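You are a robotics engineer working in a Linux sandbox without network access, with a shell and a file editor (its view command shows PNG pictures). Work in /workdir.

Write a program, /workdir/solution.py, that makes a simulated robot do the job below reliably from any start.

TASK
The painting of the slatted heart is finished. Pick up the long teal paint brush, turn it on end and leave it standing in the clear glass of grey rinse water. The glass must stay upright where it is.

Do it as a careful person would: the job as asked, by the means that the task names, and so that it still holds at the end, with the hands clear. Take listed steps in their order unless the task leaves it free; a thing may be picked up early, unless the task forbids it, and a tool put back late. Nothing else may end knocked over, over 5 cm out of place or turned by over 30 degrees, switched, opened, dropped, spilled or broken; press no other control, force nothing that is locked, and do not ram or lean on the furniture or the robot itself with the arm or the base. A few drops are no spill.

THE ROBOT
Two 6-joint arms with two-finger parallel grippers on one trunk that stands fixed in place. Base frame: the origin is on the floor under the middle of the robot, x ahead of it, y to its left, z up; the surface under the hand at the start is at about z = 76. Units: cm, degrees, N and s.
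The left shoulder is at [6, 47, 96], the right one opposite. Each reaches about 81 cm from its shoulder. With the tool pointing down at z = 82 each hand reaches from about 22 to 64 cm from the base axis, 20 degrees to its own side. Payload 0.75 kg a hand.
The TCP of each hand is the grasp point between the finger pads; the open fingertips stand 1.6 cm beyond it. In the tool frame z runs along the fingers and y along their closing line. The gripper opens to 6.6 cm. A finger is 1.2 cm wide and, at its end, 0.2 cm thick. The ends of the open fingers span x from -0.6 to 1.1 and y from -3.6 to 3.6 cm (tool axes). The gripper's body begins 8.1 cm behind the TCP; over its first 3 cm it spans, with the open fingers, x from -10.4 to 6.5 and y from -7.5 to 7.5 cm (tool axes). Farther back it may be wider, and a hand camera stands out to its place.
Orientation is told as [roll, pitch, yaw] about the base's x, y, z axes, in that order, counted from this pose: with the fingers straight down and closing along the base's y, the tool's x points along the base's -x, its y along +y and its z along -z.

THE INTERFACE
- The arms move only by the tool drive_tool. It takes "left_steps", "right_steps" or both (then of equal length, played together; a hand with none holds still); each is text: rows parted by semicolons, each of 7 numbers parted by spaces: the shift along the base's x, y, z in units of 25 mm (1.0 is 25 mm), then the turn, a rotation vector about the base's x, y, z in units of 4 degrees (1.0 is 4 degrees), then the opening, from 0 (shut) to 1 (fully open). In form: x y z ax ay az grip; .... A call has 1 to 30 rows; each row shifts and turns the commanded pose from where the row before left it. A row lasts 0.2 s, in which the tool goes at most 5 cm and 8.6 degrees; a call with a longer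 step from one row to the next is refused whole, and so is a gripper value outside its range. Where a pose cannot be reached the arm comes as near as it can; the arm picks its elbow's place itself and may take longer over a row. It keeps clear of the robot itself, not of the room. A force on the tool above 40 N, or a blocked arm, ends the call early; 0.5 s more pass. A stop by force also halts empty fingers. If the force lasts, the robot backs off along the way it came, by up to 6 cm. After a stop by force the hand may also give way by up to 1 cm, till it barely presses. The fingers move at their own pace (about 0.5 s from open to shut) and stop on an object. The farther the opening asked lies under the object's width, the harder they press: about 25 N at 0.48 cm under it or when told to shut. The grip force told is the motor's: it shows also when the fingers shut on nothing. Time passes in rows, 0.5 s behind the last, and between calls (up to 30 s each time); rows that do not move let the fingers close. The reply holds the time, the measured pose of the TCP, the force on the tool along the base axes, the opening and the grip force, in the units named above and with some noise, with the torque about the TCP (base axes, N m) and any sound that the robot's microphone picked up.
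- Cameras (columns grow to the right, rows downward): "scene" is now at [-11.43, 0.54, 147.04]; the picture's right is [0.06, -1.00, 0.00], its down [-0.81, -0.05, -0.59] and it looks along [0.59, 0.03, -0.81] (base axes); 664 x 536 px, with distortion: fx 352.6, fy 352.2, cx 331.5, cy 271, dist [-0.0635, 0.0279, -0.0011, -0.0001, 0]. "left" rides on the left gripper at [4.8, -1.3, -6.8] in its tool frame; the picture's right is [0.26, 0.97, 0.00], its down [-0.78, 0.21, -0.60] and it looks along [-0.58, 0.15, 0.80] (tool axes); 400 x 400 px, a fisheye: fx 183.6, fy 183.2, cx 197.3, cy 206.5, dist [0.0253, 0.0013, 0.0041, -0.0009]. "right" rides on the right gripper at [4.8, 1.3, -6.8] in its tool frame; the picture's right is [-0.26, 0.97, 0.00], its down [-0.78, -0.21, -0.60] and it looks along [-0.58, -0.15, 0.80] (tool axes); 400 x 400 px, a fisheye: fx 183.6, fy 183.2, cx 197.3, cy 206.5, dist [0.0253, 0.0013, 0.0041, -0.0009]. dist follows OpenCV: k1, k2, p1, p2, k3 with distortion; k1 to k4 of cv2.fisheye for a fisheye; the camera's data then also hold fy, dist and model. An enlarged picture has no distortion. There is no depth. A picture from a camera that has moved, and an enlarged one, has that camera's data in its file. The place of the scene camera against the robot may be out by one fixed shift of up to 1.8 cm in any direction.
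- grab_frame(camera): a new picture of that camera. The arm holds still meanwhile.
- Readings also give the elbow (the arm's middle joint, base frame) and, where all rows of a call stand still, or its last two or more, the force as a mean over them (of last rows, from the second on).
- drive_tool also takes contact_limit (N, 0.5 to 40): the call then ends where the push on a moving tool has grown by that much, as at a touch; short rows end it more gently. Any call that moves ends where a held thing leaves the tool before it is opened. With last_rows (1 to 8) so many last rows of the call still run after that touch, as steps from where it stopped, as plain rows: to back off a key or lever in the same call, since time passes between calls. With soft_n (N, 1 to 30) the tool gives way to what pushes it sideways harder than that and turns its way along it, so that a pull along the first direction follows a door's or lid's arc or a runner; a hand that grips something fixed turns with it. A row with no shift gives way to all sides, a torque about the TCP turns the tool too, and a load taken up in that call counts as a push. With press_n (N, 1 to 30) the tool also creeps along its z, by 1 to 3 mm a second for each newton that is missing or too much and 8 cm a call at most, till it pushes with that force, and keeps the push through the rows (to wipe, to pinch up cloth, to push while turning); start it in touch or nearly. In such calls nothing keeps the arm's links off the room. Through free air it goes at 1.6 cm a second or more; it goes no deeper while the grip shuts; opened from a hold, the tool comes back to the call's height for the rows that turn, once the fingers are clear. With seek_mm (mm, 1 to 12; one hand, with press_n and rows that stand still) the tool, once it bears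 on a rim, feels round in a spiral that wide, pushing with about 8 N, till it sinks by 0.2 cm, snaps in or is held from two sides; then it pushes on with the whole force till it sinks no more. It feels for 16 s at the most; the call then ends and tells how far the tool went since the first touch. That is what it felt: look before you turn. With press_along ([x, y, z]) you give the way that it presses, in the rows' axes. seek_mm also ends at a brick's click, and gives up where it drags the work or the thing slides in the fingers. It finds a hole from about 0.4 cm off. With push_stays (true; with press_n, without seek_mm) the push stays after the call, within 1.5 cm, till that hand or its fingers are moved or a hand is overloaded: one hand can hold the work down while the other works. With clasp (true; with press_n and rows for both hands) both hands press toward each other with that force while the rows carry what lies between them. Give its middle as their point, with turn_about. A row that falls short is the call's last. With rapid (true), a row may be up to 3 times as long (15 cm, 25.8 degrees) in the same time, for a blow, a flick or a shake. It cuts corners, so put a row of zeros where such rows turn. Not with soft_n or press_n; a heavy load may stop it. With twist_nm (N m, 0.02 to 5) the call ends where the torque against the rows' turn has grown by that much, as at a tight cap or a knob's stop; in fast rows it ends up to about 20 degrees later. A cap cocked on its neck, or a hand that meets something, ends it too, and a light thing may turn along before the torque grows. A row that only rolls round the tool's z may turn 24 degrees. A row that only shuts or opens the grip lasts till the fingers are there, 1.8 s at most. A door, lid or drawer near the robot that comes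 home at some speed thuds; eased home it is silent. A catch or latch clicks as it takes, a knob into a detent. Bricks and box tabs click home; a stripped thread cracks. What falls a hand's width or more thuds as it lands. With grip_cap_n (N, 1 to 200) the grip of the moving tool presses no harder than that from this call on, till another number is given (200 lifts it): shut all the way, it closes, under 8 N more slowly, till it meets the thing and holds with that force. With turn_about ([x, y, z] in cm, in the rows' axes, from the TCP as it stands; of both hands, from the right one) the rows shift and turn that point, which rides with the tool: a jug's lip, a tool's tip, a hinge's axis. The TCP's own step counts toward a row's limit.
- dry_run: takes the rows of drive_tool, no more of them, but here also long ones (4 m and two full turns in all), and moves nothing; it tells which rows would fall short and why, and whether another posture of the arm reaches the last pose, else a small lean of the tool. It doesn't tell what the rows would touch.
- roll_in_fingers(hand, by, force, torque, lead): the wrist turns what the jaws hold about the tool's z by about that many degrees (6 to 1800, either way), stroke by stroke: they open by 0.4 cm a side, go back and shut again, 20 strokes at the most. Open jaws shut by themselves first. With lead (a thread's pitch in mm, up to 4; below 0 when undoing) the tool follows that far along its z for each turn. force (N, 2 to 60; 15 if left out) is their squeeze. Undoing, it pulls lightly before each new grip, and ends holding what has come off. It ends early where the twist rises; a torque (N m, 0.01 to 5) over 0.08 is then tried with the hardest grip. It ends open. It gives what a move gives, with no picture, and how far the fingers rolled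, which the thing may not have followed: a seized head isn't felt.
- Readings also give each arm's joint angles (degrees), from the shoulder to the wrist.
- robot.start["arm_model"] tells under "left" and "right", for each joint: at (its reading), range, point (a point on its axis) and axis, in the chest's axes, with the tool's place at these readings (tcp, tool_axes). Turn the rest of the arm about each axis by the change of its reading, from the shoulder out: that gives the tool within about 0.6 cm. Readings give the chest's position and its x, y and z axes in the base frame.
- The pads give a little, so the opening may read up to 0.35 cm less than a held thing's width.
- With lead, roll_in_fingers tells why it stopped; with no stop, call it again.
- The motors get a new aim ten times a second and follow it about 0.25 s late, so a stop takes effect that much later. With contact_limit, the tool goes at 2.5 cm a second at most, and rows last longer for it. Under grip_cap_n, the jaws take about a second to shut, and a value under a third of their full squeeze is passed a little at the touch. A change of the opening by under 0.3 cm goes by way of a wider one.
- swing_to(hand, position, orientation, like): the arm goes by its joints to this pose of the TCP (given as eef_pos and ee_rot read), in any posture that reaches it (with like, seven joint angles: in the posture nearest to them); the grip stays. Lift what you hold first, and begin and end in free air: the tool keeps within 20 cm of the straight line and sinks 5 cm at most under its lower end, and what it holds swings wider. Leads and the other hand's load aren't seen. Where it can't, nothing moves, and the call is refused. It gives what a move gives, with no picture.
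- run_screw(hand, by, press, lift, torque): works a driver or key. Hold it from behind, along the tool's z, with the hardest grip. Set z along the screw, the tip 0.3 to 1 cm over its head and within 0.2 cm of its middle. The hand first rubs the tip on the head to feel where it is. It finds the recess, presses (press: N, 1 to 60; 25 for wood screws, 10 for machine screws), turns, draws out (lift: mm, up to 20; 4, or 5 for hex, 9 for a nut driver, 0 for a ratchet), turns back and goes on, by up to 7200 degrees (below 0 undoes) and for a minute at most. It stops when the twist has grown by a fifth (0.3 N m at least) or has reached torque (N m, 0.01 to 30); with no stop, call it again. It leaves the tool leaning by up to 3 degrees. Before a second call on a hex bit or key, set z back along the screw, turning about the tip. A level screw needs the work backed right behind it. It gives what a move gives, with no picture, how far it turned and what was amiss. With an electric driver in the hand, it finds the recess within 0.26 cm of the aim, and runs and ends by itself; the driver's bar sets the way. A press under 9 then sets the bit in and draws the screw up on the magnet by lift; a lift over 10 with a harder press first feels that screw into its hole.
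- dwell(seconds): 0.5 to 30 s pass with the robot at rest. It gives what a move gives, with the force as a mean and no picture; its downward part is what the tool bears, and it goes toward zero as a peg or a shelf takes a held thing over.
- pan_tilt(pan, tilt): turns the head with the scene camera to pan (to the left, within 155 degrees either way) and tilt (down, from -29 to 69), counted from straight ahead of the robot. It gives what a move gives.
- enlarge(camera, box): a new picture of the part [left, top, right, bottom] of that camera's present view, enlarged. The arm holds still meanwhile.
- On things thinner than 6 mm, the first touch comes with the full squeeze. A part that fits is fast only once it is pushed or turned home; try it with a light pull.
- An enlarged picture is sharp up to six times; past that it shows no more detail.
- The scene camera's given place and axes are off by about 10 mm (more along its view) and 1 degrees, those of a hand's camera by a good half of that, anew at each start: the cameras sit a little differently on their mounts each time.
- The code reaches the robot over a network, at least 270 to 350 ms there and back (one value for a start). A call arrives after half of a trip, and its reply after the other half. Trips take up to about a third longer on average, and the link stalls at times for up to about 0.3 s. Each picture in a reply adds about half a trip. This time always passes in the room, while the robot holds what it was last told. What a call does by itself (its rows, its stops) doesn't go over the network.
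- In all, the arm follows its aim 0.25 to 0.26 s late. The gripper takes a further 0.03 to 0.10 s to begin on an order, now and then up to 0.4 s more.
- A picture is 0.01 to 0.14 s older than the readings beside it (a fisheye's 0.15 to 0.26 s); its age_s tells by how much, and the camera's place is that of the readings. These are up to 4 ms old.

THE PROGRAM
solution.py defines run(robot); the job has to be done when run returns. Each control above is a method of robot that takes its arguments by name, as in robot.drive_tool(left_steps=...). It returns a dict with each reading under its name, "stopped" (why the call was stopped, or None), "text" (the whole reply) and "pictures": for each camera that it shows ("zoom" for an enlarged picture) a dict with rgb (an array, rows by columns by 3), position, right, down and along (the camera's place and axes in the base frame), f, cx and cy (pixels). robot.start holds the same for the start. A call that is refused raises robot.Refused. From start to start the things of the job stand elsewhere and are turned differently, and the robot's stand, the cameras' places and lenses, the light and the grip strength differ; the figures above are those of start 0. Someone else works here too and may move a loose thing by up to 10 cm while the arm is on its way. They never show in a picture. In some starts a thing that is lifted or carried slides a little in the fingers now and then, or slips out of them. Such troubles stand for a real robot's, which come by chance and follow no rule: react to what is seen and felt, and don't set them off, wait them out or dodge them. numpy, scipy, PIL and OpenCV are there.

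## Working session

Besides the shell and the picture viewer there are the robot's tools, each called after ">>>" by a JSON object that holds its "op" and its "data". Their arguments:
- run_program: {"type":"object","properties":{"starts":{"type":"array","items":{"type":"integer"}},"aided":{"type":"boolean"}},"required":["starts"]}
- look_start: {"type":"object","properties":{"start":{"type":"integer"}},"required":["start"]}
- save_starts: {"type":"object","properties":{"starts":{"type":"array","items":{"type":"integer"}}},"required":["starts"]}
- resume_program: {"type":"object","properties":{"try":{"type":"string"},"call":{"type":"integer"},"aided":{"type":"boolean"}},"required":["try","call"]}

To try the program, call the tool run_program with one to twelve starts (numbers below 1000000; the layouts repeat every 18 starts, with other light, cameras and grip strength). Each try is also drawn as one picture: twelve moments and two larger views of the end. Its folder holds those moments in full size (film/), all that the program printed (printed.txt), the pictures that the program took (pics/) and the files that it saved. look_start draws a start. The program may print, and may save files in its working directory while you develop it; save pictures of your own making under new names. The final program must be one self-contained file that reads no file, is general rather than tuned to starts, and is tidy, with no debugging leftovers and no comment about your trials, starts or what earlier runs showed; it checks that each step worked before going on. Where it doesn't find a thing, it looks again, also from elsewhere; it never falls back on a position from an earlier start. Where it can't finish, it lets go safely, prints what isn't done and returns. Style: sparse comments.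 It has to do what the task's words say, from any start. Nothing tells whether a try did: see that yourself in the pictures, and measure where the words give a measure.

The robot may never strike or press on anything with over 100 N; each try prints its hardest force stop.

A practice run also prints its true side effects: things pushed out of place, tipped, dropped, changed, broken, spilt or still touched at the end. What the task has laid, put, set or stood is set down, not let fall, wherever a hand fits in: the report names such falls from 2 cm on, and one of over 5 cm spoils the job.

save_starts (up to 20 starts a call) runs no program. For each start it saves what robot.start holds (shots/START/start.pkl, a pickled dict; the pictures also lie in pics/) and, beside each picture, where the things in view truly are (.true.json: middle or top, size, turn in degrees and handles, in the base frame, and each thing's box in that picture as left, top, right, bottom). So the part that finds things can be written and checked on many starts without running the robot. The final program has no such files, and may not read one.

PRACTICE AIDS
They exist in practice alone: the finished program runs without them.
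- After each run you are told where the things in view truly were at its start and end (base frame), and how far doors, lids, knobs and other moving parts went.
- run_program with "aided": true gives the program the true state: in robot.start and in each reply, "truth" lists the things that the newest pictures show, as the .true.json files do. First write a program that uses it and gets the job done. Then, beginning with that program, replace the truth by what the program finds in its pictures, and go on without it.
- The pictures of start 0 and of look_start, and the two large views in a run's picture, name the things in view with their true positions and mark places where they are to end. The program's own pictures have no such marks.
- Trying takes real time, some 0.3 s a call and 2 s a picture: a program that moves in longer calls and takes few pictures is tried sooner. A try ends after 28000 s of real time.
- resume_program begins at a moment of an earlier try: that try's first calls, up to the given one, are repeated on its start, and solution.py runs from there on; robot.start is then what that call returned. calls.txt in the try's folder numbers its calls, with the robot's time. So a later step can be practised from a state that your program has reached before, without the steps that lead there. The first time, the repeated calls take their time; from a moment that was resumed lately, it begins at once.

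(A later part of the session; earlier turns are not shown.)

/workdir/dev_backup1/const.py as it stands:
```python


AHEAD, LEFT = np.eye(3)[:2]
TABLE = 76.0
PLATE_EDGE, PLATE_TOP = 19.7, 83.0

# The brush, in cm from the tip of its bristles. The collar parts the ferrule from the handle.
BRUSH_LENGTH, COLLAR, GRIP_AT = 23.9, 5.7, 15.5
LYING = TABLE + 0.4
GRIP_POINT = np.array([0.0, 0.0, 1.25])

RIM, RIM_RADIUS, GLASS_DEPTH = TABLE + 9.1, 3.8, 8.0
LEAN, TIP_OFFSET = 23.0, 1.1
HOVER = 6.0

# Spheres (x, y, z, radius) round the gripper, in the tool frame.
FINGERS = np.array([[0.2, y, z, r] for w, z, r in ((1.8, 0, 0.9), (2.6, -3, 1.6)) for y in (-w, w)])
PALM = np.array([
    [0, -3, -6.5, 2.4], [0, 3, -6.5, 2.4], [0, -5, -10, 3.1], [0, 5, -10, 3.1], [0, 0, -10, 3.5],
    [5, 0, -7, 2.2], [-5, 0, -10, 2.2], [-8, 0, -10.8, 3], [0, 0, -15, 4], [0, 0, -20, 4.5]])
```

```bash
cd /workdir/dev; cat kin.py const.py arm.py
```

```text
from collections import namedtuple
from copy import copy
from itertools import product

import cv2
import numpy as np
from scipy.optimize import least_squares
from scipy.spatial.transform import Rotation

UP = np.array([0.0, 0.0, 1.0])
TOOL_DOWN = np.diag([-1.0, 1.0, -1.0])


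def unit(v):
    v = np.asarray(v, float)
    return v / np.maximum(np.linalg.norm(v, axis=-1, keepdims=True), 1e-9)


def turn(axis, degrees):
    return cv2.Rodrigues(unit(axis) * np.radians(degrees))[0]


def rotvec(R):
    return Rotation.from_matrix(R).as_rotvec(degrees=True)


def angle_about(axis, a, b):
    a, b = a - axis * (a @ axis), b - axis * (b @ axis)
    return np.degrees(np.arctan2(np.cross(a, b) @ axis, a @ b))


def heading(degrees):
    return np.array([np.cos(np.radians(degrees)), np.sin(np.radians(degrees)), 0.0])


def degrees_between(a, b):
    return np.degrees(np.arccos(np.clip(unit(a) @ unit(b), -1, 1)))


def frame(x, z):
    """The rotation whose first column is along x and whose third is nearest to z."""
    x = unit(x)
    z = unit(z - x * (x @ z))
    return np.column_stack([x, np.cross(z, x), z])


def excess(value):
    return np.maximum(value, 0.0)


def softened(residuals):
    """Residuals whose squares grow only slowly for outliers."""
    return np.sign(residuals) * np.sqrt(np.log1p(np.square(residuals)))


class Chain:
    """Kinematics of one arm: waist, shoulder, elbow and a spherical wrist."""

    MOVING = [0, 1, 3, 4, 5, 6]

    def __init__(self, model, chest_at, chest_axes):
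        C = np.array(chest_axes, float).T
        self.zero = np.array(model["at"], float)[self.MOVING]
        self.limits = np.array(model["range"], float)[self.MOVING]
        self.points = np.array(model["point"], float)[self.MOVING] @ C.T + chest_at
        self.axes = unit(np.array(model["axis"], float)[self.MOVING] @ C.T)
        self.tcp = C @ np.array(model["tcp"], float) + chest_at
        self.R = Rotation.from_matrix(C @ np.array(model["tool_axes"], float).T).as_matrix()
        # Restate the model with a straight wrist, where the wrist angles are Euler angles.
        q = self.zero * [1, 1, 1, 0, 0, 0]
        self.tcp, self.R, self.points, self.axes = self.forward(q)
        self.zero = q
        self.shoulder = self.points[1]
        self.wrist_in_tool = self.R.T @ (self.points[4] - self.tcp)

    def forward(self, q):
        R, t = np.eye(3), np.zeros(3)
        points, axes = [], []
        for point, axis, change in zip(self.points, self.axes, q - self.zero):
            points.append(R @ point + t)
            axes.append(R @ axis)
            step = turn(axis, change)
            R, t = R @ step, t + R @ (point - step @ point)
        return R @ self.tcp + t, R @ self.R, np.array(points), np.array(axes)

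    def solve(self, p, R):
        """The joints that put the tool at (p, R), elbow up and wrist bent its usual way; or None."""
        S, E, W = self.points[[1, 2, 4]]
        a = self.axes
        goal = p + R @ self.wrist_in_tool - S
        upper, fore, span = np.linalg.norm([E - S, W - E, goal], axis=1)
        cosine = (upper ** 2 + fore ** 2 - span ** 2) / (2 * upper * fore)
        if abs(cosine) >= 1:
            return None
        bend = angle_about(a[2], S - E, W - E)
        d1 = angle_about(a[0], W - S, goal)
        d3 = np.sign(bend) * np.degrees(np.arccos(cosine)) - bend
        R1, R3 = turn(a[0], d1), turn(a[2], d3)
        d2 = angle_about(a[1], E - S + R3 @ (W - E), R1.T @ goal)
        rest = (R1 @ turn(a[1], d2) @ R3).T @ R @ self.R.T
        q5 = degrees_between(rest @ a[5], a[5])
        R5 = turn(a[4], q5)
        q4 = angle_about(a[3], R5 @ a[5], rest @ a[5])
        q6 = angle_about(a[5], a[4], (turn(a[3], q4) @ R5).T @ rest @ a[4])
        q = self.zero + [d1, d2, d3, q4, q5, q6]
        return q if self.margin(q) > 0 else None

    def nearest(self, p, R, like, bend=0):
        """(p, R, q) as near to the pose as the joints allow; with no R, the wrist keeps its angles.

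        The elbow stays bent by `bend`, since a stretched arm reads its own friction as a great force.
        """
        low, high = (self.limits + [5, -5]).T
        low[[2, 4]] = np.clip(bend, 25, 50), 8
        q = None if R is None else self.solve(p, R)
        if q is not None and np.abs(q - like).max() < 45 and all((low < q) & (q < high)):
            return p, R, q

        def misses(q):
            at, turned = self.forward(q)[:2]
            if R is None:
                return np.r_[at - p, (q - like) * [0.1, 0.1, 0.1, 1, 1, 1]]
            return np.r_[at - p, 0.35 * rotvec(turned @ R.T), 0.02 * (q - like)]

        q = least_squares(misses, np.clip(like, low + 0.1, high - 0.1), bounds=(low, high), ftol=1e-4).x
        return *self.forward(q)[:2], q

    def margin(self, q):
        return min((q - self.limits[:, 0]).min(), (self.limits[:, 1] - q).min())


AHEAD, LEFT = np.eye(3)[:2]
TABLE, MID_TABLE = 76.0, 39.0
PLATE_EDGE, PLATE_TOP = 19.7, 83.0

# The brush, in cm from the tip of its bristles. The collar parts the ferrule from the handle.
BRUSH_LENGTH, COLLAR, GRIP_AT = 23.9, 5.7, 15.5
LYING = TABLE + 0.4
GRIP_POINT = np.array([0.0, 0.0, 1.25])

RIM, RIM_RADIUS, GLASS_DEPTH = TABLE + 9.1, 3.8, 8.0
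LEAN, TIP_OFFSET = 23.0, 1.1
HOVER = 6.0

# Spheres (x, y, z, radius) round the gripper, in the tool frame.
FINGERS = np.array([[0.2, y, z, r] for w, z, r in ((1.8, 0, 0.9), (2.6, -3, 1.6)) for y in (-w, w)])
PALM = np.array([
    [0, -3, -6.5, 2.4], [0, 3, -6.5, 2.4], [0, -5, -10, 3.1], [0, 5, -10, 3.1], [0, 0, -10, 3.5],
    [5, 0, -7, 2.2], [-5, 0, -10, 2.2], [-8, 0, -10.8, 3], [0, 0, -15, 4], [0, 0, -20, 4.5]])


class Setback(Exception):
    """A step did not work out; the job starts over from a safe state."""


class FalseAlarm(Setback):
    """A stop by force in free air, where the joints' friction is all that an outstretched arm feels."""


def clearance(balls, glass):
    """The least gap between spheres and the table, the robot's plate or the glass."""
    x, y, z, r = balls.T
    to_plate = np.hypot(excess(x - PLATE_EDGE), excess(z - PLATE_TOP))
    to_table = np.where(r > 2, z - TABLE, np.inf)
    gaps = [to_plate, to_table]
    if glass is not None:
        gaps.append(np.hypot(excess(np.hypot(x - glass[0], y - glass[1]) - 4), excess(z - RIM)))
    return (np.min(gaps, 0) - r).min()


def gap_between(balls, others):
    distance = np.linalg.norm(balls[:, None, :3] - others[:, :3], axis=-1)
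    return (distance - balls[:, 3:] - others[:, 3]).min()


def hidden_share(balls, eye, points):
    """The share of the points that the spheres hide from the eye."""
    rays, to_ball = unit(points - eye), balls[:, :3] - eye
    along = np.clip(rays @ to_ball.T, 0, np.linalg.norm(points - eye, axis=1)[:, None])
    miss = np.linalg.norm(along[..., None] * rays[:, None] - to_ball, axis=-1)
    return (miss < balls[:, 3] + 1).any(1).mean()


def in_steps(start, poses, speed):
    """Poses along straight lines through `poses`, about `speed` cm apart."""
    steps = []
    for (p0, R0), (p, R) in zip([start] + poses, poses):
        spin = rotvec(R @ R0.T)
        angle = np.linalg.norm(spin)
        count = max(1, round(max(np.linalg.norm(p - p0) / speed, angle / 5.5)))
        steps += [(p0 + t * (p - p0), turn(spin, t * angle) @ R0) for t in np.arange(1, count + 1) / count]
    return steps


class Arm:
    def __init__(self, robot, readings, name):
        self.robot, self.readings, self.name = robot, readings, name
        self.chain = Chain(readings["arm_model"][name], np.array(readings["chest position"]),
                           readings["chest axes"])
        self.aim = self.pose()
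        self.opening = 1.0
        self.hold = None
        camera = View(readings["pictures"][name])
        self.eye = self.aim[1].T @ (camera.eye - self.aim[0])
        self.gaze = self.aim[1].T @ camera.axes[2]

    def read(self, key):
        return self.readings[f"{self.name}_{key}"]

    def pose(self):
        turned = Rotation.from_euler("xyz", self.read("ee_rot"), degrees=True)
        return np.array(self.read("eef_pos"), float), turned.as_matrix() @ TOOL_DOWN

    def joints(self):
        return np.array(self.read("joint angles"), float)[Chain.MOVING]

    def balls(self, q):
        p, R, points, _ = self.chain.forward(q)
        hand = np.vstack([FINGERS, PALM])
        forearm = np.linspace(points[2], points[4], 6)[:-1]
        return np.c_[np.vstack([p + hand[:, :3] @ R.T, forearm]), np.r_[hand[:, 3], [3.5] * 5]]

    def strain(self, q, glass):
        """How ill a posture suits: little room, a stretched arm, a straight wrist, a joint's end."""
        if q is None or q[2] < 28 or q[4] < 15:
            return np.inf
        room = clearance(self.balls(q), glass)
        if room < 0.8:
            return np.inf
        return (excess(2.8 - room) + 0.1 * excess(50 - q[2]) + 0.08 * excess(30 - q[4])
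                + 0.1 * excess(10 - self.chain.margin(q)))

    def send(self, steps):
        for first in range(0, len(steps), 30):
            poses = [self.aim] + steps[first:first + 30]
            rows = [[*(p - p0) / 2.5, *rotvec(R @ R0.T) / 4, self.opening]
                    for (p0, R0), (p, R) in zip(poses, poses[1:])]
            text = "; ".join(" ".join(f"{value:.4f}" for value in row) for row in rows)
            reply = self.robot.drive_tool(**{f"{self.name}_steps": text})
            self.readings.update(reply)
            self.aim = poses[-1]
            dbg_move(self)  # dbg
            p, R = self.pose()
            astray = np.linalg.norm(p - self.aim[0]) > 6 or np.linalg.norm(rotvec(R @ self.aim[1].T)) > 10
            if reply["stopped"] or astray or "out of reach" in reply["text"]:
                self.aim = p, R
                if "force" in str(reply["stopped"]) and self.joints()[2] < 55 and self.height_over_table() > 3:
                    raise FalseAlarm(f"{self.name} arm: {reply['stopped']}")
                raise Setback(f"{self.name} arm: {reply['stopped'] or 'it fell short'}")
            if self.hold and not self.grips_something():
                raise Setback("the brush slipped out of the fingers")

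    def drive(self, poses, speed=2.0, bend=0):
        """Lead the commanded pose through `poses`, giving way where a joint would reach its end."""
        q, steps = self.joints(), []
        for pose in in_steps(self.aim, poses, speed):
            p, R, q = self.chain.nearest(*pose, q, bend)
            steps.append((p, R))
        for _ in range(4):
            try:
                return self.send(in_steps(self.aim, steps, 3.0))
            except FalseAlarm:
                passed = np.argmin([len(in_steps(self.aim, [pose], 1.0)) for pose in steps])
                steps = in_steps(self.aim, steps[min(passed + 1, len(steps) - 1):], 1.0)
        raise Setback(f"{self.name} arm: it is stopped again and again")

    def grips_something(self):
        return self.read("grip_width") > 0.22

    def height_over_table(self):
        """How far the lowest corner of the fingertips stands above the table."""
        p, R = self.pose()
        return p[2] + 1.6 * R[2, 2] - np.abs(R[2, :2]) @ [0.6, self.read("grip_width") / 2 + 0.2] - TABLE

    def move(self, p, R=None, speed=2.0, tries=1, tolerance=0.25):
        """Bring the measured pose to (p, R), making up for the lag of the soft joints."""
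        for _ in range(tries):
            at, turned = self.pose()
            lead = self.aim[1] if R is None else R @ turned.T @ self.aim[1]
            self.drive([(self.aim[0] + p - at, lead)], speed)
            if np.linalg.norm(self.pose()[0] - p) < tolerance:
                return

    def shift(self, by, speed=2.0, rest=0):
        self.drive([(self.aim[0] + by, self.aim[1])] * (1 + rest), speed)

    def rise(self, height):
        p, R = self.aim
        if self.pose()[0][2] < height - 3:
            self.drive([(p + UP * (height + 2 - p[2]), R)], bend=self.joints()[2] - 10)

    def fingers(self, opening, rest=1):
        self.opening = opening
        self.send([self.aim] * rest)

    def travel(self, goal, glass, obstacles):
        """Go to a posture: the wrist by its joints, the tool on a line that bows up if it needs room."""
        first, _, start = self.chain.nearest(*self.aim, self.joints())
        last = self.chain.forward(goal)[0]
        # A load is carried over the table, well in from its edge.
        inward = np.clip(MID_TABLE - (first[0] + last[0]) / 2, 0, 8) if self.hold else 0

        def room(p, q):
            balls = self.balls(q)
            if self.hold:
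                # A brush that turns in the fingers may point any way.
                balls = np.vstack([balls, [*p, self.hold.length - 1]])
            return min(clearance(balls, glass), gap_between(balls, obstacles) + 2, 5.0)

        best, most = None, -np.inf
        for rise in (0, 5, 10, 16, 24):
            if most < 5 - 0.02 * rise:
                bow = rise * UP + inward * AHEAD
                route = [self.chain.nearest(first + t * (last - first) + np.sin(np.pi * t) * bow,
                                            None, start + t * (goal - start), min(start[2], goal[2]))
                         for t in np.linspace(0.1, 1, 10)]
                merit = np.mean([room(p, q) for p, _, q in route]) - 0.02 * rise
                if merit > most:
                    best, most = route, merit
                    chosen = rise  # dbg
        dbg('travel', self.name, 'rise', chosen, 'room', [round(float(room(p, q)), 1) for p, _, q in best[1::2]], [p.round().astype(int).tolist() for p, _, q in best[1::2]], goal)  # dbg
        self.drive([pose[:2] for pose in best], speed=2.5)
```

```bash
cd /workdir/dev; cat plan.py dbg.py build.py
```

```text
Grip = namedtuple("Grip", "pitch roll length")
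Hold = namedtuple("Hold", "axis length")
Placing = namedtuple("Placing", "cost R lean hover")
PLAIN_GRIP = Grip(0, 0, GRIP_AT)
RELAY_COST = 8.0


def tip_in_tool(hold):
    return GRIP_POINT + hold.length * hold.axis


def fresh_hold(grip):
    return Hold(turn(LEFT, -grip.pitch) @ AHEAD, grip.length)


def grasp_pose(arm, brush, grip, like=None):
    """(p, R, q) of the grip on a lying brush, a little askew if the wrist's range demands it."""
    slant = turn(AHEAD, grip.roll) @ turn(LEFT, grip.pitch)
    for skew in (0, 4, -4, 8, -8, 12, -12):
        R = frame(turn(UP, skew) @ brush.axis, -UP) @ slant
        p = brush.collar - (grip.length - COLLAR) * brush.axis - R @ GRIP_POINT
        q = arm.chain.solve(p, R)
        if q is not None and arm.chain.margin(q) > (7 if like is None else 3):
            if like is None or np.abs(q - like).max() < 70:
                return p, R, q
    return None, None, None


def awkwardness(grip):
    return (0.06 * abs(grip.pitch) + 0.1 * abs(grip.roll) + 0.3 * excess(abs(grip.roll) - 13)
            + 0.4 * abs(grip.length - GRIP_AT))


def plan_grip(arms, brush, glass, scene_eye, failed):
    """The best (arm, grip) for the lying brush, and whether it can go straight on to the glass."""
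    grips = [Grip(*values) for values in product(
        (0, 12, -12, 24, -24, 36, -36), (0, 7, -7, 13, -13, 20, -20, 27, -27), (GRIP_AT, 18, 20, 13, 10.5))]
    best, least, onward = None, np.inf, {}
    for grip, arm in product(sorted(grips, key=awkwardness), arms):
        if awkwardness(grip) >= least:
            break
        q = grasp_pose(arm, brush, grip)[2]
        cost = awkwardness(grip) + arm.strain(q, glass) + 1.5 * failed.count((arm, grip))
        if cost < least:
            key = arm, grip.pitch, grip.length
            if key not in onward:
                onward[key] = plan_placing(arm, fresh_hold(grip), glass, scene_eye, q).cost
            cost += min(onward[key], RELAY_COST)
            if cost < least:
                best, least = (arm, grip, onward[key] < RELAY_COST), cost
    dbg('plan', best and (best[0].name, *best[1:]), round(least, 1))  # dbg
    return best


def leaning(lean, degrees=LEAN):
    """The way the bristles point when the handle leans towards `lean`."""
    return turn(np.cross(UP, lean), degrees) @ -UP


def tip_goal(glass, lean, height):
    return glass - TIP_OFFSET * lean + height * UP


def landmarks(glass, lean):
    """What a camera has to see: the rim, and the brush where it passes the rim."""
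    ring = [glass + RIM_RADIUS * heading(a) for a in range(0, 360, 45)]
    return np.array(ring + [glass + 2 * lean + h * (UP + 0.35 * lean) for h in range(-2, 3)])


def plan_placing(arm, hold, glass, scene_eye, like):
    """The best way for the hand to lean the brush in the glass; its cost is infinite if none."""
    outward = angle_about(UP, AHEAD, glass - arm.chain.shoulder)
    in_hand = frame(hold.axis, np.cross(hold.axis, LEFT))
    best = Placing(np.inf, None, None, None)
    for swing, side in product((0, 15, -15, 30, -30, 45, -45), (-90, 90, -115, 115, -145, 145, 180, -60, 60)):
        lean = heading(outward + swing + side)
        axis = leaning(lean)
        R = frame(axis, heading(outward + swing)) @ in_hand.T
        cost = (0.005 * abs(swing) + abs(np.cos(np.radians(side)))
                + 0.1 * excess(35 - degrees_between(axis, glass - scene_eye)))
        if cost >= best.cost:
            continue
        low, hover = (arm.chain.solve(tip_goal(glass, lean, height) - R @ tip_in_tool(hold), R)
                      for height in (-GLASS_DEPTH, HOVER))
        cost += arm.strain(low, glass) + 0.5 * arm.strain(hover, glass)
        if cost < best.cost and np.abs(hover - low).max() < 70:
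            cost += 5 * hidden_share(arm.balls(low), scene_eye, landmarks(glass, lean))
            cost += 0.003 * np.abs(hover - like).sum()
            if cost < best.cost:
                best = Placing(cost, R, lean, hover)
    return best


def plan_watching(arm, holder, placing, glass, scene_eye, avoid=()):
    """A posture from which the free hand's camera sees the glass across the scene camera's view."""
    high = holder.balls(placing.hover)
    held = np.vstack([high, high - [0, 0, HOVER + GLASS_DEPTH, 0]])
    swept = np.vstack([held, [*holder.chain.forward(placing.hover)[0], 16]])
    marks = landmarks(glass, placing.lean)
    best, least = None, np.inf
    for bearing, distance in product(range(0, 360, 15), (28, 34, 42)):
        eye = glass + distance * heading(bearing) + (6 + 0.4 * distance) * UP
        R = frame(glass + 15 * UP - eye, UP) @ frame(arm.gaze, np.cross(arm.gaze, LEFT)).T
        along = unit((glass - scene_eye) * [1, 1, 0]) @ heading(bearing)
        cost = 4 * along ** 2 + 0.08 * distance + 5 * hidden_share(held, eye, marks)
        q = arm.chain.solve(eye - R @ arm.eye, R)
        cost += arm.strain(q, glass)
        if cost < least:
            balls = arm.balls(q)
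            room = gap_between(balls, swept)
            cost += 0.5 * excess(7 - room) + 0.01 * abs(q[3]) + 5 * hidden_share(balls, scene_eye, marks)
            cost += sum(3 * excess(1 - np.abs(q - tried).max() / 30) for tried in avoid)
            if room > 2 and cost < least:
                best, least = q, cost
    return best


import pickle
np.set_printoptions(precision=2, suppress=True, linewidth=200)
DBG = {'truth': {}, 'time': 0.0, 'calls': 0, 'pics': 0}
class _Wrap:
    def __init__(s, robot): s._r = robot; s.start = robot.start; s.Refused = robot.Refused; s._note(robot.start)
    def _note(s, r):
        for t in r.get('truth', []) or []: DBG['truth'][t['name']] = t
        DBG['time'] = r.get('time', DBG['time'])
    def __getattr__(s, name):
        def call(**kw):
            r = getattr(s._r, name)(**kw); DBG['calls'] += 1; s._note(r); return r
        return call
def dbg_wrap(robot): return _Wrap(robot)
def dbg(*a):
    with open('log.txt', 'a') as f: print(f"[{DBG['calls']} {DBG['time']:.0f}s]", *a, file=f)
    if a and a[0] in ('plan', 'TRUE', 'final crossing', 'forced'): print(f"[{DBG['calls']} {DBG['time']:.0f}s]", *a)
def dbg_move(arm):
    p, R = arm.pose()
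    dbg('   mv', arm.name, p, 'lag', p - arm.aim[0], rotvec(R @ arm.aim[1].T).round(0), 'F', arm.read('ft_force'), 'w', arm.read('grip_width'), arm.read('grip_force'), arm.joints().round().astype(int).tolist(), arm.readings['stopped'] or '')
def _true():
    T = DBG['truth']
    return T.get('teal flat brush'), T.get('rinse glass')
def dbg_survey(job, b):
    B, G = _true(); dbg('survey brush', b.collar - 6.25 * b.axis, round(angle_about(UP, AHEAD, b.axis)), round(float(b.score), 1), 'glass', job.glass, B and (B['centre'], B['yaw']), G and G['centre'])
def dbg_brush(job, old, b):
    B, G = _true(); p, R = job.arm.pose()
    if not b: return dbg('hand look: none', B and (B['centre'], B['yaw']))
    dbg('hand look', b.collar - 6.25 * b.axis, round(angle_about(UP, AHEAD, b.axis), 1), 'score', round(float(b.score), 1), b.collar_seen, 'lateral', round((p + R @ GRIP_POINT - b.collar) @ np.cross(UP, b.axis), 2), B and (B['centre'], B['yaw']))
def dbg_sight(job, cam, view, rim, b):
    dbg('  sight', cam, 'f', round(view.focal[0]), 'rim', rim[0] - job.glass, rim[1][:2], b and (round(float(b.score), 1), bool(b.collar_seen)))
def dbg_measure(job, shift):
    B, G = _true(); b = job.held_brush(); g = job.glass + shift
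    o = ''
    if B and G:
        o = f"centre err {(b.collar - 6.25 * b.axis - g) - (np.array(B['centre']) - [*G['centre'][:2], RIM])} foot {B['foot_top_z']} glass {G['centre']} {G['tilt']}"
    dbg('measure tip', b.collar + COLLAR * b.axis - g, 'axis', b.axis, 'hold', job.arm.hold.axis, round(job.arm.hold.length, 2), 'G', g, o)
def dbg_state(job, tag):
    job.robot.grab_frame(camera='scene'); B, G = _true()
    if B and G:
        c = np.array(B['centre']) - G['centre']; h = B['foot_top_z'][1] - B['foot_top_z'][0]
        th = np.arccos(min(1, (h - 0.25) / 23.9))
        dbg('TRUE', tag, 'centre', c[:2], 'lean', round(np.degrees(th), 1), 'tip at', round(np.hypot(*c[:2]) - 11.95 * np.sin(th), 1), B['foot_top_z'], 'tilt', B['tilt'], 'yaw', B['yaw'], G['centre'], G['tilt'])
FORCE = {(43.9,12.9): dict(grip=(0,-20,10.5), direct=False), (35.5,29.5): dict(grip=(0,0,15.5), direct=False)}
def _forced(job):
    B, G = _true()
    if G:
        for k, v in FORCE.items():
            if np.hypot(*(np.array(k) - G['centre'][:2])) < 0.3: return v
    return {}
def dbg_plan(job, plan):
    f = _forced(job)
    if 'grip' in f and not DBG.get('picked'):
        plan = (job.arms[f.get('arm', 1)], Grip(*f['grip']), f.get('direct', True)); dbg('forced', plan[1:])
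    return plan
def dbg_picked(job):
    f = _forced(job)
    if 'glass' in f and not DBG.get('picked'):
        job.glass = job.glass + f['glass']; job.scene_error = job.scene_error; dbg('forced', 'glass', f['glass'])
    DBG['picked'] = True
import sys
final='final' in sys.argv
parts=['kin','const','view','see','arm','plan','job']+([] if final else ['dbg'])
s=''.join(open(f'/workdir/dev/{p}.py').read() for p in parts)
if final: s=''.join(l for l in s.splitlines(True) if not l.rstrip().endswith('# dbg'))
compile(s,'solution.py','exec')
open('/workdir/solution.py','w').write(s); print(len(s.splitlines()),'lines')
```

```bash
cd /workdir; grep -n "travel right" -A1 runs/025_start17/log.txt | cut -c1-260 | sed -n 1,80p; cat runs/025_start17/printed.txt | head -50; sed -n 55,66p runs/025_start17/calls.txt | cut -c1-600
```

```text
3:[1 3s] travel right rise 0 room [5.0, 5.0, 5.0, 5.0, 5.0] [[29, -13, 109], [30, -20, 108], [31, -27, 107], [32, -33, 107], [33, -40, 106]] [ 14.52 -15.16 106.13   0.02  89.07  14.46]
4-[2 6s]    mv right [ 33.06 -39.72 106.45] lag [0.06 0.28 0.45] [1. 1. 0.] F [13.1, 3.8, 7.7] w 6.6 0.1 [14, -14, 105, 1, 90, 14] 
--
8:[4 8s] travel right rise 0 room [5.0, 5.0, 5.0, 5.0, 5.0] [[32, -35, 103], [32, -30, 100], [31, -25, 97], [30, -20, 94], [29, -15, 92]] [ 54.28  12.68 101.54   0.02  65.73 165.99]
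9-[5 18s]    mv right [ 28.93 -15.24  92.06] lag [-0.28 -0.54  0.41] [-2. -0.  0.] F [-7.0, -12.6, -0.7] w 4.63 0.1 [55, 12, 101, -2, 68, 167] 
--
28:[23 42s] travel right rise 0 room [5.0, 5.0, 5.0, 5.0, 5.0] [[35, -15, 104], [38, -13, 102], [40, -11, 100], [43, -9, 98], [45, -8, 96]] [ 45.29  43.25  41.78  -0.07  93.41 -89.73]
29-[24 50s]    mv right [ 41.53 -10.25  99.19] lag [-0.26 -0.17  0.22] [ 0.  1. -0.] F [-19.0, -17.9, -8.0] w 0.68 29.3 [45, 33, 54, 2, 93, -20] 
--
43:[37 77s] travel right rise 0 room [5.0, 5.0, 5.0, 5.0, 5.0] [[34, -8, 105], [34, -16, 105], [34, -24, 105], [33, -32, 106], [33, -40, 106]] [ 14.52 -15.16 106.13   0.02  89.07  14.46]
44-[38 83s]    mv right [ 33.02 -39.88 106.51] lag [0.02 0.12 0.51] [1. 1. 0.] F [12.4, 3.1, 7.7] w 6.6 0.1 [14, -14, 105, 1, 91, 14] 
--
67:[58 120s] travel right rise 0 room [5.0, 5.0, 5.0, 4.5, -1.2] [[34, -31, 105], [34, -22, 105], [35, -13, 104], [35, -5, 104], [36, 4, 103]] [ 48.76  27.27  67.99  41.41  58.78 -63.33]
68-[59 126s]    mv right [ 35.88  -0.01 104.09] lag [ 0.09 -4.13  0.63] [-5.  5. -4.] F [-11.9, -18.8, -3.6] w 6.6 0.1 [46, 22, 72, 38, 63, -57] 
69:[59 126s] travel right rise 0 room [5.0, 5.0, 5.0, 5.0, 5.0] [[35, -8, 104], [35, -16, 105], [34, -24, 105], [34, -32, 106], [33, -40, 106]] [ 14.52 -15.16 106.13   0.02  89.07  14.46]
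70-[60 132s]    mv right [ 32.97 -39.11 106.07] lag [-0.03  0.89  0.07] [-0.  0.  2.] F [13.1, 3.9, 4.0] w 6.6 0.0 [16, -15, 106, 0, 89, 15] 
--
108:[93 195s] travel right rise 5 room [5.0, 5.0, 5.0, 5.0, -0.5] [[34, -31, 108], [34, -23, 110], [35, -14, 109], [35, -5, 107], [36, 3, 103]] [ 48.14  25.27  71.24  42.14  58.26 -64.84]
109-[94 201s]    mv right [ 35.02   0.84 104.16] lag [-0.55 -2.25  0.7 ] [-3.  2. -3.] F [-12.9, -17.1, -4.4] w 6.6 0.1 [47, 21, 75, 40, 60, -61] 
110:[94 201s] travel right rise 5 room [5.0, 5.0, 5.0, 5.0, 5.0] [[35, -7, 107], [34, -15, 110], [34, -24, 110], [34, -32, 109], [33, -40, 106]] [ 14.52 -15.16 106.13   0.02  89.07  14.46]
111-[95 207s]    mv right [ 33.24 -39.31 106.57] lag [0.24 0.69 0.57] [-1. -1.  2.] F [10.4, 2.8, 5.0] w 6.6 0.0 [16, -15, 105, -1, 90, 14] 
--
178:[154 314s] travel right rise 5 room [5.0, 5.0, 5.0, 3.6, -1.4] [[34, -31, 108], [34, -23, 110], [35, -14, 109], [35, -5, 107], [36, 3, 103]] [ 48.21  25.37  71.07  42.09  58.26 -64.73]
179-[155 320s]    mv right [ 35.59  -0.47 105.  ] lag [ 0.03 -3.64  1.54] [-4.  2. -5.] F [-14.5, -17.5, -5.0] w 6.6 0.1 [46, 20, 75, 38, 61, -58] 
180:[155 320s] travel right rise 0 room [4.7, 5.0, 5.0, 5.0, 5.0] [[35, -8, 105], [35, -16, 105], [34, -24, 106], [34, -32, 106], [33, -40, 106]] [ 14.52 -15.16 106.13   0.02  89.07  14.46]
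181-[156 326s]    mv right [ 33.12 -39.18 106.31] lag [0.12 0.82 0.31] [-0. -0.  2.] F [12.5, 4.1, 4.5] w 6.6 0.0 [16, -15, 105, 0, 89, 15] 
--
219:[189 388s] travel right rise 5 room [5.0, 5.0, 5.0, 5.0, -0.8] [[34, -31, 108], [34, -23, 110], [35, -14, 109], [35, -5, 107], [35, 3, 103]] [ 48.15  25.02  71.65  42.2   58.14 -64.95]
220-[190 394s]    mv right [ 35.34   0.77 104.35] lag [-0.14 -2.24  0.89] [-2.  2. -3.] F [-12.5, -17.5, -3.8] w 6.6 0.0 [47, 21, 75, 40, 59, -62] 
221:[190 394s] travel right rise 5 room [5.0, 5.0, 5.0, 5.0, 5.0] [[35, -7, 108], [35, -15, 110], [34, -24, 110], [34, -32, 109], [33, -40, 106]] [ 14.52 -15.16 106.13   0.02  89.07  14.46]
222-[191 400s]    mv right [ 33.02 -39.15 106.42] lag [0.02 0.85 0.42] [-0. -1.  2.] F [10.0, 3.2, 5.5] w 6.6 0.0 [16, -15, 105, 0, 89, 15] 
--
262:[226 464s] travel right rise 5 room [5.0, 5.0, 5.0, 5.0, -0.7] [[34, -31, 108], [34, -23, 110], [35, -14, 109], [35, -5, 107], [36, 3, 103]] [ 48.14  25.28  71.23  42.14  58.26 -64.84]
263-[227 470s]    mv right [ 35.35   0.81 104.31] lag [-0.22 -2.28  0.85] [-2.  2. -3.] F [-13.6, -17.5, -3.5] w 6.6 0.0 [47, 22, 74, 40, 60, -60] 
264:[227 470s] travel right rise 5 room [5.0, 5.0, 5.0, 5.0, 5.0] [[35, -7, 108], [35, -15, 110], [34, -24, 110], [34, -32, 109], [33, -40, 106]] [ 14.52 -15.16 106.13   0.02  89.07  14.46]
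265-[228 476s]    mv right [ 33.2  -39.32 106.42] lag [0.2  0.68 0.42] [-0. -1.  2.] F [10.5, 4.1, 4.3] w 6.6 0.2 [16, -15, 105, -1, 89, 15] 
--
304:[262 539s] travel right rise 5 room [5.0, 5.0, 5.0, 5.0, -0.8] [[34, -31, 108], [34, -23, 110], [35, -14, 109], [35, -5, 107], [36, 3, 103]] [ 48.14  25.16  71.43  42.17  58.2  -64.89]
305-[263 546s]    mv right [ 35.43   0.91 104.33] lag [-0.1  -2.14  0.87] [-2.  2. -3.] F [-12.7, -16.8, -5.0] w 6.6 0.0 [47, 22, 75, 40, 59, -61] 
306:[263 546s] travel right rise 5 room [5.0, 5.0, 5.0, 5.0, 5.0] [[35, -7, 108], [35, -15, 110], [34, -24, 110], [34, -32, 109], [33, -40, 106]] [ 14.52 -15.16 106.13   0.02  89.07  14.46]
307-[264 552s]    mv right [ 33.18 -39.39 106.39] lag [0.18 0.61 0.39] [-1. -0.  1.] F [10.0, 4.4, 5.2] w 6.6 0.1 [16, -15, 105, -1, 90, 15] 
--
345:[297 614s] travel right rise 5 room [5.0, 5.0, 5.0, 5.0, -0.6] [[34, -31, 108], [34, -23, 110], [35, -14, 109], [35, -5, 107], [35, 3, 103]] [ 48.15  24.99  71.69  42.21  58.13 -64.97]
346-[298 620s]    mv right [ 35.41   0.83 104.32] lag [-0.07 -2.17  0.86] [-2.  2. -3.] F [-13.6, -16.2, -4.0] w 6.6 0.5 [47, 22, 74, 40, 60, -61] 
347:[298 620s] travel right rise 5 room [5.0, 5.0, 5.0, 5.0, 5.0] [[35, -7, 108], [35, -15, 110], [34, -24, 110], [34, -32, 109], [33, -40, 106]] [ 14.52 -15.16 106.13   0.02  89.07  14.46]
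348-[299 626s]    mv right [ 33.14 -39.28 106.42] lag [0.14 0.72 0.42] [-1. -0.  1.] F [10.8, 4.7, 5.1] w 6.6 0.1 [16, -15, 105, -1, 90, 15] 
--
389:[335 691s] travel right rise 5 room [5.0, 5.0, 5.0, 5.0, -0.8] [[34, -31, 108], [34, -23, 110], [35, -14, 109], [35, -5, 107], [35, 3, 103]] [ 48.18  25.09  71.54  42.17  58.15 -64.89]
390-[336 697s]    mv right [ 35.51   0.42 104.38] lag [ 0.03 -2.63  0.92] [-3.  2. -4.] F [-11.2, -15.3, -5.3] w 6.57 0.6 [47, 21, 75, 40, 60, -60] 
391:[336 697s] travel right rise 5 room [5.0, 5.0, 5.0, 5.0, 5.0] [[35, -8, 108], [35, -16, 110], [34, -24, 110], [34, -32, 109], [33, -40, 106]] [ 14.52 -15.16 106.13   0.02  89.07  14.46]
392-[337 703s]    mv right [ 33.18 -39.12 106.47] lag [0.18 0.88 0.47] [-0. -1.  2.] F [10.2, 3.9, 5.5] w 6.57 0.0 [17, -15, 105, -1, 90, 15] 
[4 8s] plan ('left', Grip(pitch=-12, roll=-13, length=13), np.True_) 7.5
[4 8s] forced (Grip(pitch=0, roll=0, length=15.5), False)
Setback: the brush has to be laid down and gripped anew
[39 83s] plan ('left', Grip(pitch=0, roll=0, length=15.5), np.True_) 1.2
Setback: right arm: it fell short
[74 163s] plan ('left', Grip(pitch=0, roll=0, length=15.5), np.True_) 1.2
Setback: right arm: it fell short
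[110 238s] plan ('left', Grip(pitch=0, roll=0, length=15.5), np.True_) 1.2
Setback: left arm: stopped in row 11 (left hand): the held thing left the tool; the commanded pose is now the measured one
[134 280s] plan ('left', Grip(pitch=0, roll=0, length=15.5), np.True_) 1.2
Setback: right arm: it fell short
[171 356s] plan ('left', Grip(pitch=0, roll=0, length=15.5), np.True_) 1.2
Setback: right arm: it fell short
[206 430s] plan ('left', Grip(pitch=0, roll=0, length=15.5), np.True_) 1.2
Setback: right arm: it fell short
[244 508s] plan ('left', Grip(pitch=0, roll=0, length=15.5), np.True_) 1.2
Setback: right arm: it fell short
[279 583s] plan ('left', Grip(pitch=0, roll=0, length=15.5), np.True_) 1.2
Setback: right arm: it fell short
[315 658s] plan ('left', Grip(pitch=0, roll=0, length=15.5), np.True_) 1.2
Setback: right arm: it fell short
Not done: the brush does not stand in the glass.
55 112.7 s drive_tool
56 114.0 s drive_tool
57 116.0 s drive_tool
58 119.8 s drive_tool
59 125.8 s drive_tool
60 131.6 s drive_tool
61 136.7 s drive_tool
62 139.9 s drive_tool
63 142.5 s drive_tool
64 143.8 s drive_tool
65 145.2 s drive_tool
66 146.5 s drive_tool
```

```bash
cd /workdir/dev; cat view.py see.py
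```

```text
TEAL, GOLD, SHADE, TINT, SHOWN = range(5)


def colour_maps(rgb):
    """Tealness, goldness, brightness and saturation, with the room's white as the unit."""
    rgb = np.asarray(rgb, np.float32)
    pixels = rgb[::3, ::3].reshape(-1, 3) + 1
    top = pixels.max(1)
    level = np.percentile(top, 90)
    pale = pixels[(top < 250) & (top > 0.5 * level) & (pixels.min(1) > 0.75 * top)]
    cast = np.median(pale / pale.max(1, keepdims=True), 0) if len(pale) > 50 else np.ones(3)
    r, g, b = np.moveaxis(rgb / (cast * max(level, 100)), -1, 0)
    shade = np.maximum(np.maximum(r, g), b)
    teal = np.minimum(g, b) - r - 0.5 * np.abs(g - b)
    gold = np.minimum(r - b, 2 * (g - b)) / (r + 0.1)
    tint = shade - np.minimum(np.minimum(r, g), b)
    return np.dstack([np.maximum(teal, 0), np.maximum(gold, 0), shade, tint]).astype(np.float32)


class View:
    """A picture with its camera model."""

    def __init__(self, picture):
        self.maps = colour_maps(picture["rgb"])
        self.eye = np.array(picture["position"], float)
        self.axes = np.array([picture["right"], picture["down"], picture["along"]], float)
        self.focal = np.array([picture["f"], picture.get("fy", picture["f"])], float)
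        self.middle = np.array([picture["cx"], picture["cy"]], float)
        self.fisheye = picture.get("model") == "fisheye"
        self.dist = np.array(picture.get("dist", np.zeros(5)), float)
        self.size = np.array(self.maps.shape[1::-1])

    def project(self, points):
        """Pixels of base-frame points, and whether each lies in the picture."""
        x, y, z = np.moveaxis((np.asarray(points, float) - self.eye) @ self.axes.T, -1, 0)
        k = self.dist
        if self.fisheye:
            r = np.maximum(np.hypot(x, y), 1e-9)
            t = np.arctan2(r, z)
            scale = t * np.polyval([*k[3::-1], 1], t * t) / r
            u, v, valid = x * scale, y * scale, t * self.focal[0] < 0.49 * self.size[0]
        else:
            x, y = x / np.maximum(z, 1e-3), y / np.maximum(z, 1e-3)
            r2 = x * x + y * y
            scale = np.polyval([k[4], k[1], k[0], 1], r2)
            u = x * scale + 2 * k[2] * x * y + k[3] * (r2 + 2 * x * x)
            v = y * scale + 2 * k[3] * x * y + k[2] * (r2 + 2 * y * y)
            valid = (z > 0) & (r2 < 6)
        uv = np.stack([u, v], -1) * self.focal + self.middle
        return uv, valid & ((uv >= 1) & (uv <= self.size - 2)).all(-1)

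    def sample(self, points):
        """The colour maps at a two-dimensional array of points; zero outside the picture."""
        uv, valid = self.project(points)
        uv = np.where(valid[..., None], uv, -9).astype(np.float32)
        return [*np.moveaxis(cv2.remap(self.maps, uv, None, cv2.INTER_LINEAR), -1, 0), valid]

    def pixel_size(self, point):
        return np.linalg.norm(point - self.eye) / self.focal[0]

    def onto_plane(self, points, origin, normal):
        rays = points - self.eye
        return self.eye + rays * ((origin - self.eye) @ normal / (rays @ normal))[..., None]

    def anchored(self, centre, normal, at):
        """This view, moved so that a ring that it shows lies level with its centre at `at`."""
        R = cv2.Rodrigues(np.cross(normal, UP))[0]
        view = copy(self)
        view.eye, view.axes = at + R @ (self.eye - centre), self.axes @ R.T
        return view


def grid(origin, first, second, along_first, along_second):
    return origin + along_first[:, None, None] * first + along_second[None, :, None] * second


Brush = namedtuple("Brush", "collar axis score collar_seen")


def read_line(view, point, axis, side, span):
    """Along a line: how much it looks like handle and ferrule, and the handle's offset from it."""
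    across = np.arange(-18, 19) * 0.1
    maps = view.sample(grid(point, axis, side, span, across))
    core = np.abs(across) < 0.45
    teal, gold = (
        m[:, core].max(1) - np.maximum(m[:, :3].mean(1), m[:, -3:].mean(1)) for m in maps[:2])
    teal, gold = np.clip((teal - 0.03) / 0.05, 0, 1), np.clip((gold - 0.08) / 0.12, 0, 1)
    clear = maps[SHOWN][:, core].all(1) & (maps[SHADE][:, core].max(1) > 0.33)
    weight = np.clip(maps[TEAL] - 0.5 * maps[TEAL].max(1, keepdims=True), 0, 0.06)
    weight = weight * (np.abs(across) < 1.1) + 1e-9
    return teal, gold, clear | (teal > 0.5), weight @ across / weight.sum(1)


def match_brush(view, point, axis, normal, reach, expected):
    """Slide the brush's colour pattern along a line and fit the line to the handle."""
    step = 0.1
    s = np.arange(-270, 271) * step + COLLAR
    handle = (s > COLLAR + 1.4) & (s < BRUSH_LENGTH)
    ferrule = (s > 1.1) & (s < COLLAR - 0.3)
    beyond = ((s > -3) & (s < COLLAR)) | ((s > BRUSH_LENGTH + 0.3) & (s < BRUSH_LENGTH + 8))
    span = np.arange(-reach - 28, reach + 28, step)
    for _ in range(3):
        side = np.cross(normal, axis)
        teal, gold, clear, offset = read_line(view, point, -axis, side, span)
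        score = step * (np.correlate((2 * teal - 1) * clear, handle, "same")
                        + np.correlate((2 * gold - 1) * clear, ferrule, "same")
                        - np.correlate(teal, beyond, "same"))
        bias = 0.03 * np.abs(span - (point - expected) @ axis)
        best = np.argmax(score - bias)
        at = span[best]
        use = (teal > 0.5) & (span > at) & (span < at + BRUSH_LENGTH - COLLAR)
        if use.sum() < 25:
            return Brush(point, axis, 0.0, False)
        weight = np.ones(use.sum())
        for _ in range(4):
            slope, shift = np.polyfit(span[use] - at, offset[use], 1, w=weight)
            weight = 1 / np.hypot(1, (offset[use] - shift - slope * (span[use] - at)) / 0.05)
        point, axis = point - at * axis + shift * side, unit(axis - slope * side)
    near = np.flatnonzero(np.abs(span - at) < 2.5)
    change = np.cumsum((gold - teal)[near]) * step
    seen = change.max() > 0.6 and change.max() - change[-1] > 0.5
    if seen:
        gap = span[near][change > change.max() - 0.06]
        point = point - ((gap[0] + gap[-1]) / 2 - at) * axis
    return Brush(point, axis, score[best], seen)


def find_brush(view, origin, normal, reach, like=None, least=9.0):
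    """The brush in a plane, within `reach` of `origin`; `like` settles what the picture can't."""
    first = unit(np.cross(normal, np.eye(3)[np.argmin(np.abs(normal))]))
    second = np.cross(normal, first)
    step = 0.2
    span = np.arange(-reach, reach, step)
    teal = view.sample(grid(origin, first, second, span, span))[TEAL]
    mask = (cv2.morphologyEx(teal, cv2.MORPH_TOPHAT, np.ones((11, 11))) > 0.06).astype(np.uint8)
    rows, columns = np.indices(mask.shape)
    found = []
    for _ in range(4):
        lines = cv2.HoughLines(mask, 2, np.pi / 180, 25)
        if lines is None:
            break
        rho, theta = lines[0, 0].astype(float)
        on_line = np.abs(columns * np.cos(theta) + rows * np.sin(theta) - rho) < 5
        cells = np.argwhere(on_line & (mask > 0)) * step - reach
        mask[on_line] = 0
        point = origin + np.median(cells, 0) @ [first, second]
        axis = np.cos(theta) * first - np.sin(theta) * second
        across = np.cross(normal, axis)
        point += across * np.median((origin + cells @ [first, second] - point) @ across)
        for way in (axis, -axis):
            found.append(match_brush(view, point, way, normal, 12, like.collar if like else point))
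    found = [b for b in found if b.score >= least]
    return max(found, key=lambda b: b.score + (2 * b.axis @ like.axis if like else 0), default=None)


def shifted(image, rows, columns):
    move = np.float32([[1, 0, columns], [0, 1, rows]])
    return cv2.warpAffine(image, move, image.shape[::-1], flags=cv2.WARP_INVERSE_MAP | cv2.INTER_LINEAR)


def ring_candidates(view, origin, reach, stretches):
    """Places in the rim's plane where a thin dark ring of the rim's size shows."""
    step = 0.2 if reach > 20 else 0.125
    away = unit((origin - view.eye) * [1, 1, 0])
    side = np.cross(UP, away)
    span = np.arange(-reach - 5, reach + 5, step)
    shade = view.sample(grid(origin, away, side, span, span))[SHADE]
    shade = np.log(cv2.GaussianBlur(shade, (0, 0), 0.6) + 0.05)
    ways = np.array([heading(a)[:2] for a in np.arange(0, 180, 10)]) / step
    ridges = []
    for way in ways:
        depth = np.minimum(shifted(shade, *0.45 * way), shifted(shade, *-0.45 * way)) - shade
        ridge = cv2.dilate(np.clip(depth / 0.08, 0, 1), np.ones((3, 3)))
        ridges.append(ridge - cv2.blur(ridge, (int(2.5 / step),) * 2))
    found = []
    for stretch in stretches:
        score = sum(shifted(ridge, *sign * RIM_RADIUS * way * stretch)
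                    for ridge, way in zip(ridges, ways) for sign in (1, -1)) / (2 * len(ways))
        peaks = (score == cv2.dilate(score, np.ones((15, 15)))) & (score > 0.15)
        for i, j in np.argwhere(peaks):
            found.append((score[i, j], origin + span[i] * away + span[j] * side, stretch))
    return sorted(found, key=lambda c: -c[0])


def fit_rim(view, centre, stretch, tilt_doubt):
    """Centre and normal of the rim as this camera sees it, and the share of it that shows."""
    away = unit((centre - view.eye) * [1, 1, 0])
    side = np.cross(UP, away)
    angles = np.linspace(0, 2 * np.pi, 90, endpoint=False)[:, None]
    spokes = np.cos(angles) * stretch[0] * away + np.sin(angles) * stretch[1] * side
    start, normal = centre, UP
    half = int(np.clip(2 * view.pixel_size(centre), 0.25, 0.5) / 0.025)
    x = np.zeros(5)

    def pose(x):
        return start + x[:3], unit([x[3], x[4], 1])

    def misses(x, points):
        centre, normal = pose(x)
        return np.linalg.norm(view.onto_plane(points, centre, normal) - centre, axis=1) - RIM_RADIUS

    for window in (20, 12, 8):
        radii = RIM_RADIUS + 0.025 * np.arange(-window - half, window + half + 1)
        points = centre + spokes[:, None] * radii[:, None]
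        shade = np.log(cv2.GaussianBlur(view.sample(points)[SHADE], (9, 1), 1.5) + 0.05)
        depth = np.minimum(shade[:, :-2 * half], shade[:, 2 * half:]) - shade[:, half:-half]
        dark = points[np.arange(len(points)), depth.argmax(1) + half][depth.max(1) > 0.04]
        if len(dark) < 20:
            return centre, normal, 0.0
        x = least_squares(
            lambda x: np.r_[softened(misses(x, dark) / 0.06), x[2] / 3, x[3:] / tilt_doubt], x).x
        centre, normal = pose(x)
        first = unit(np.cross(side, normal))
        spokes = np.cos(angles) * first + np.sin(angles) * np.cross(normal, first)
    return centre, normal, (np.abs(misses(x, dark)) < 0.04 + 0.008 * half).sum() / len(spokes)


def holds_grey_water(view, centre, normal):
    side = unit(np.cross(normal, centre - view.eye))
    maps = view.sample(grid(centre, -normal, side, np.linspace(3.5, 7, 8), np.linspace(-2.4, 2.4, 9)))
    grey = (maps[SHADE] > 0.25) & (maps[SHADE] < 0.8) & (maps[TINT] < 0.16) & (maps[GOLD] < 0.1)
    return grey.mean() > 0.4


def find_rim(view, origin, reach, loose=False):
    """The glass's rim near `origin`, as (centre, normal); `loose` allows for a hand camera's errors."""
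    stretches = [(1.0, 1.0)]
    if loose:
        stretches = [(a * b, a) for a in (0.86, 0.93, 1, 1.07, 1.15) for b in (0.86, 0.93, 1, 1.07, 1.15)]
    best, found = 0.5, None
    tried = []
    for _, centre, stretch in ring_candidates(view, origin, reach, stretches):
        if all(np.linalg.norm(centre - other) > 0.6 for other in tried) and holds_grey_water(view, centre, UP):
            tried.append(centre)
            centre, normal, share = fit_rim(view, centre, stretch, 0.06 if loose else 0.002)
            if share > best and abs(centre[2] - RIM) < 8 and normal[2] > 0.97:
                best, found = share, (centre, normal)
            if best > 0.8 or len(tried) >= 5:
                break
    return found


def sight_planes(view, brush):
    """Normals of the plane through the eye and the brush, and of the one across its collar."""
    ray = unit(brush.collar - view.eye)
    normal = unit(np.cross(ray, brush.axis))
    return normal, np.cross(normal, ray)


def find_raised_brush(view, like, plane=None):
    """The brush in the air near `like`, or anywhere in the plane with the normal `plane`."""
    middle = like.collar - 6 * like.axis
    ray = unit(middle - view.eye)
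    normals = [unit(ray - like.axis * (ray @ like.axis))]
    if plane is not None and abs(plane @ ray) > 0.25:
        normals.append(plane)
    found = [find_brush(view, middle, normal, 17, like, least=6.0) for normal in normals]
    return max(filter(None, found), key=lambda b: b.score, default=None)


def is_bare_table(view, spot, removed):
    """Whether the view shows white table all round a spot, but for a brush since removed."""
    points = grid(spot.collar, spot.axis, np.cross(UP, spot.axis), np.arange(-21, 10, 0.5), np.arange(-5, 5, 0.5))
    maps = view.sample(points)
    bare = (maps[SHADE] > max(0.75 * np.percentile(maps[SHADE], 80), 0.55)) & (maps[TINT] < 0.1)
    offset = points - removed.collar
    covered = (np.abs(offset @ np.cross(UP, removed.axis)) < 3) & (np.abs(offset @ removed.axis + 6) < 14)
    return (bare | covered & (maps[SHADE] > 0.3)).mean() > 0.98
```

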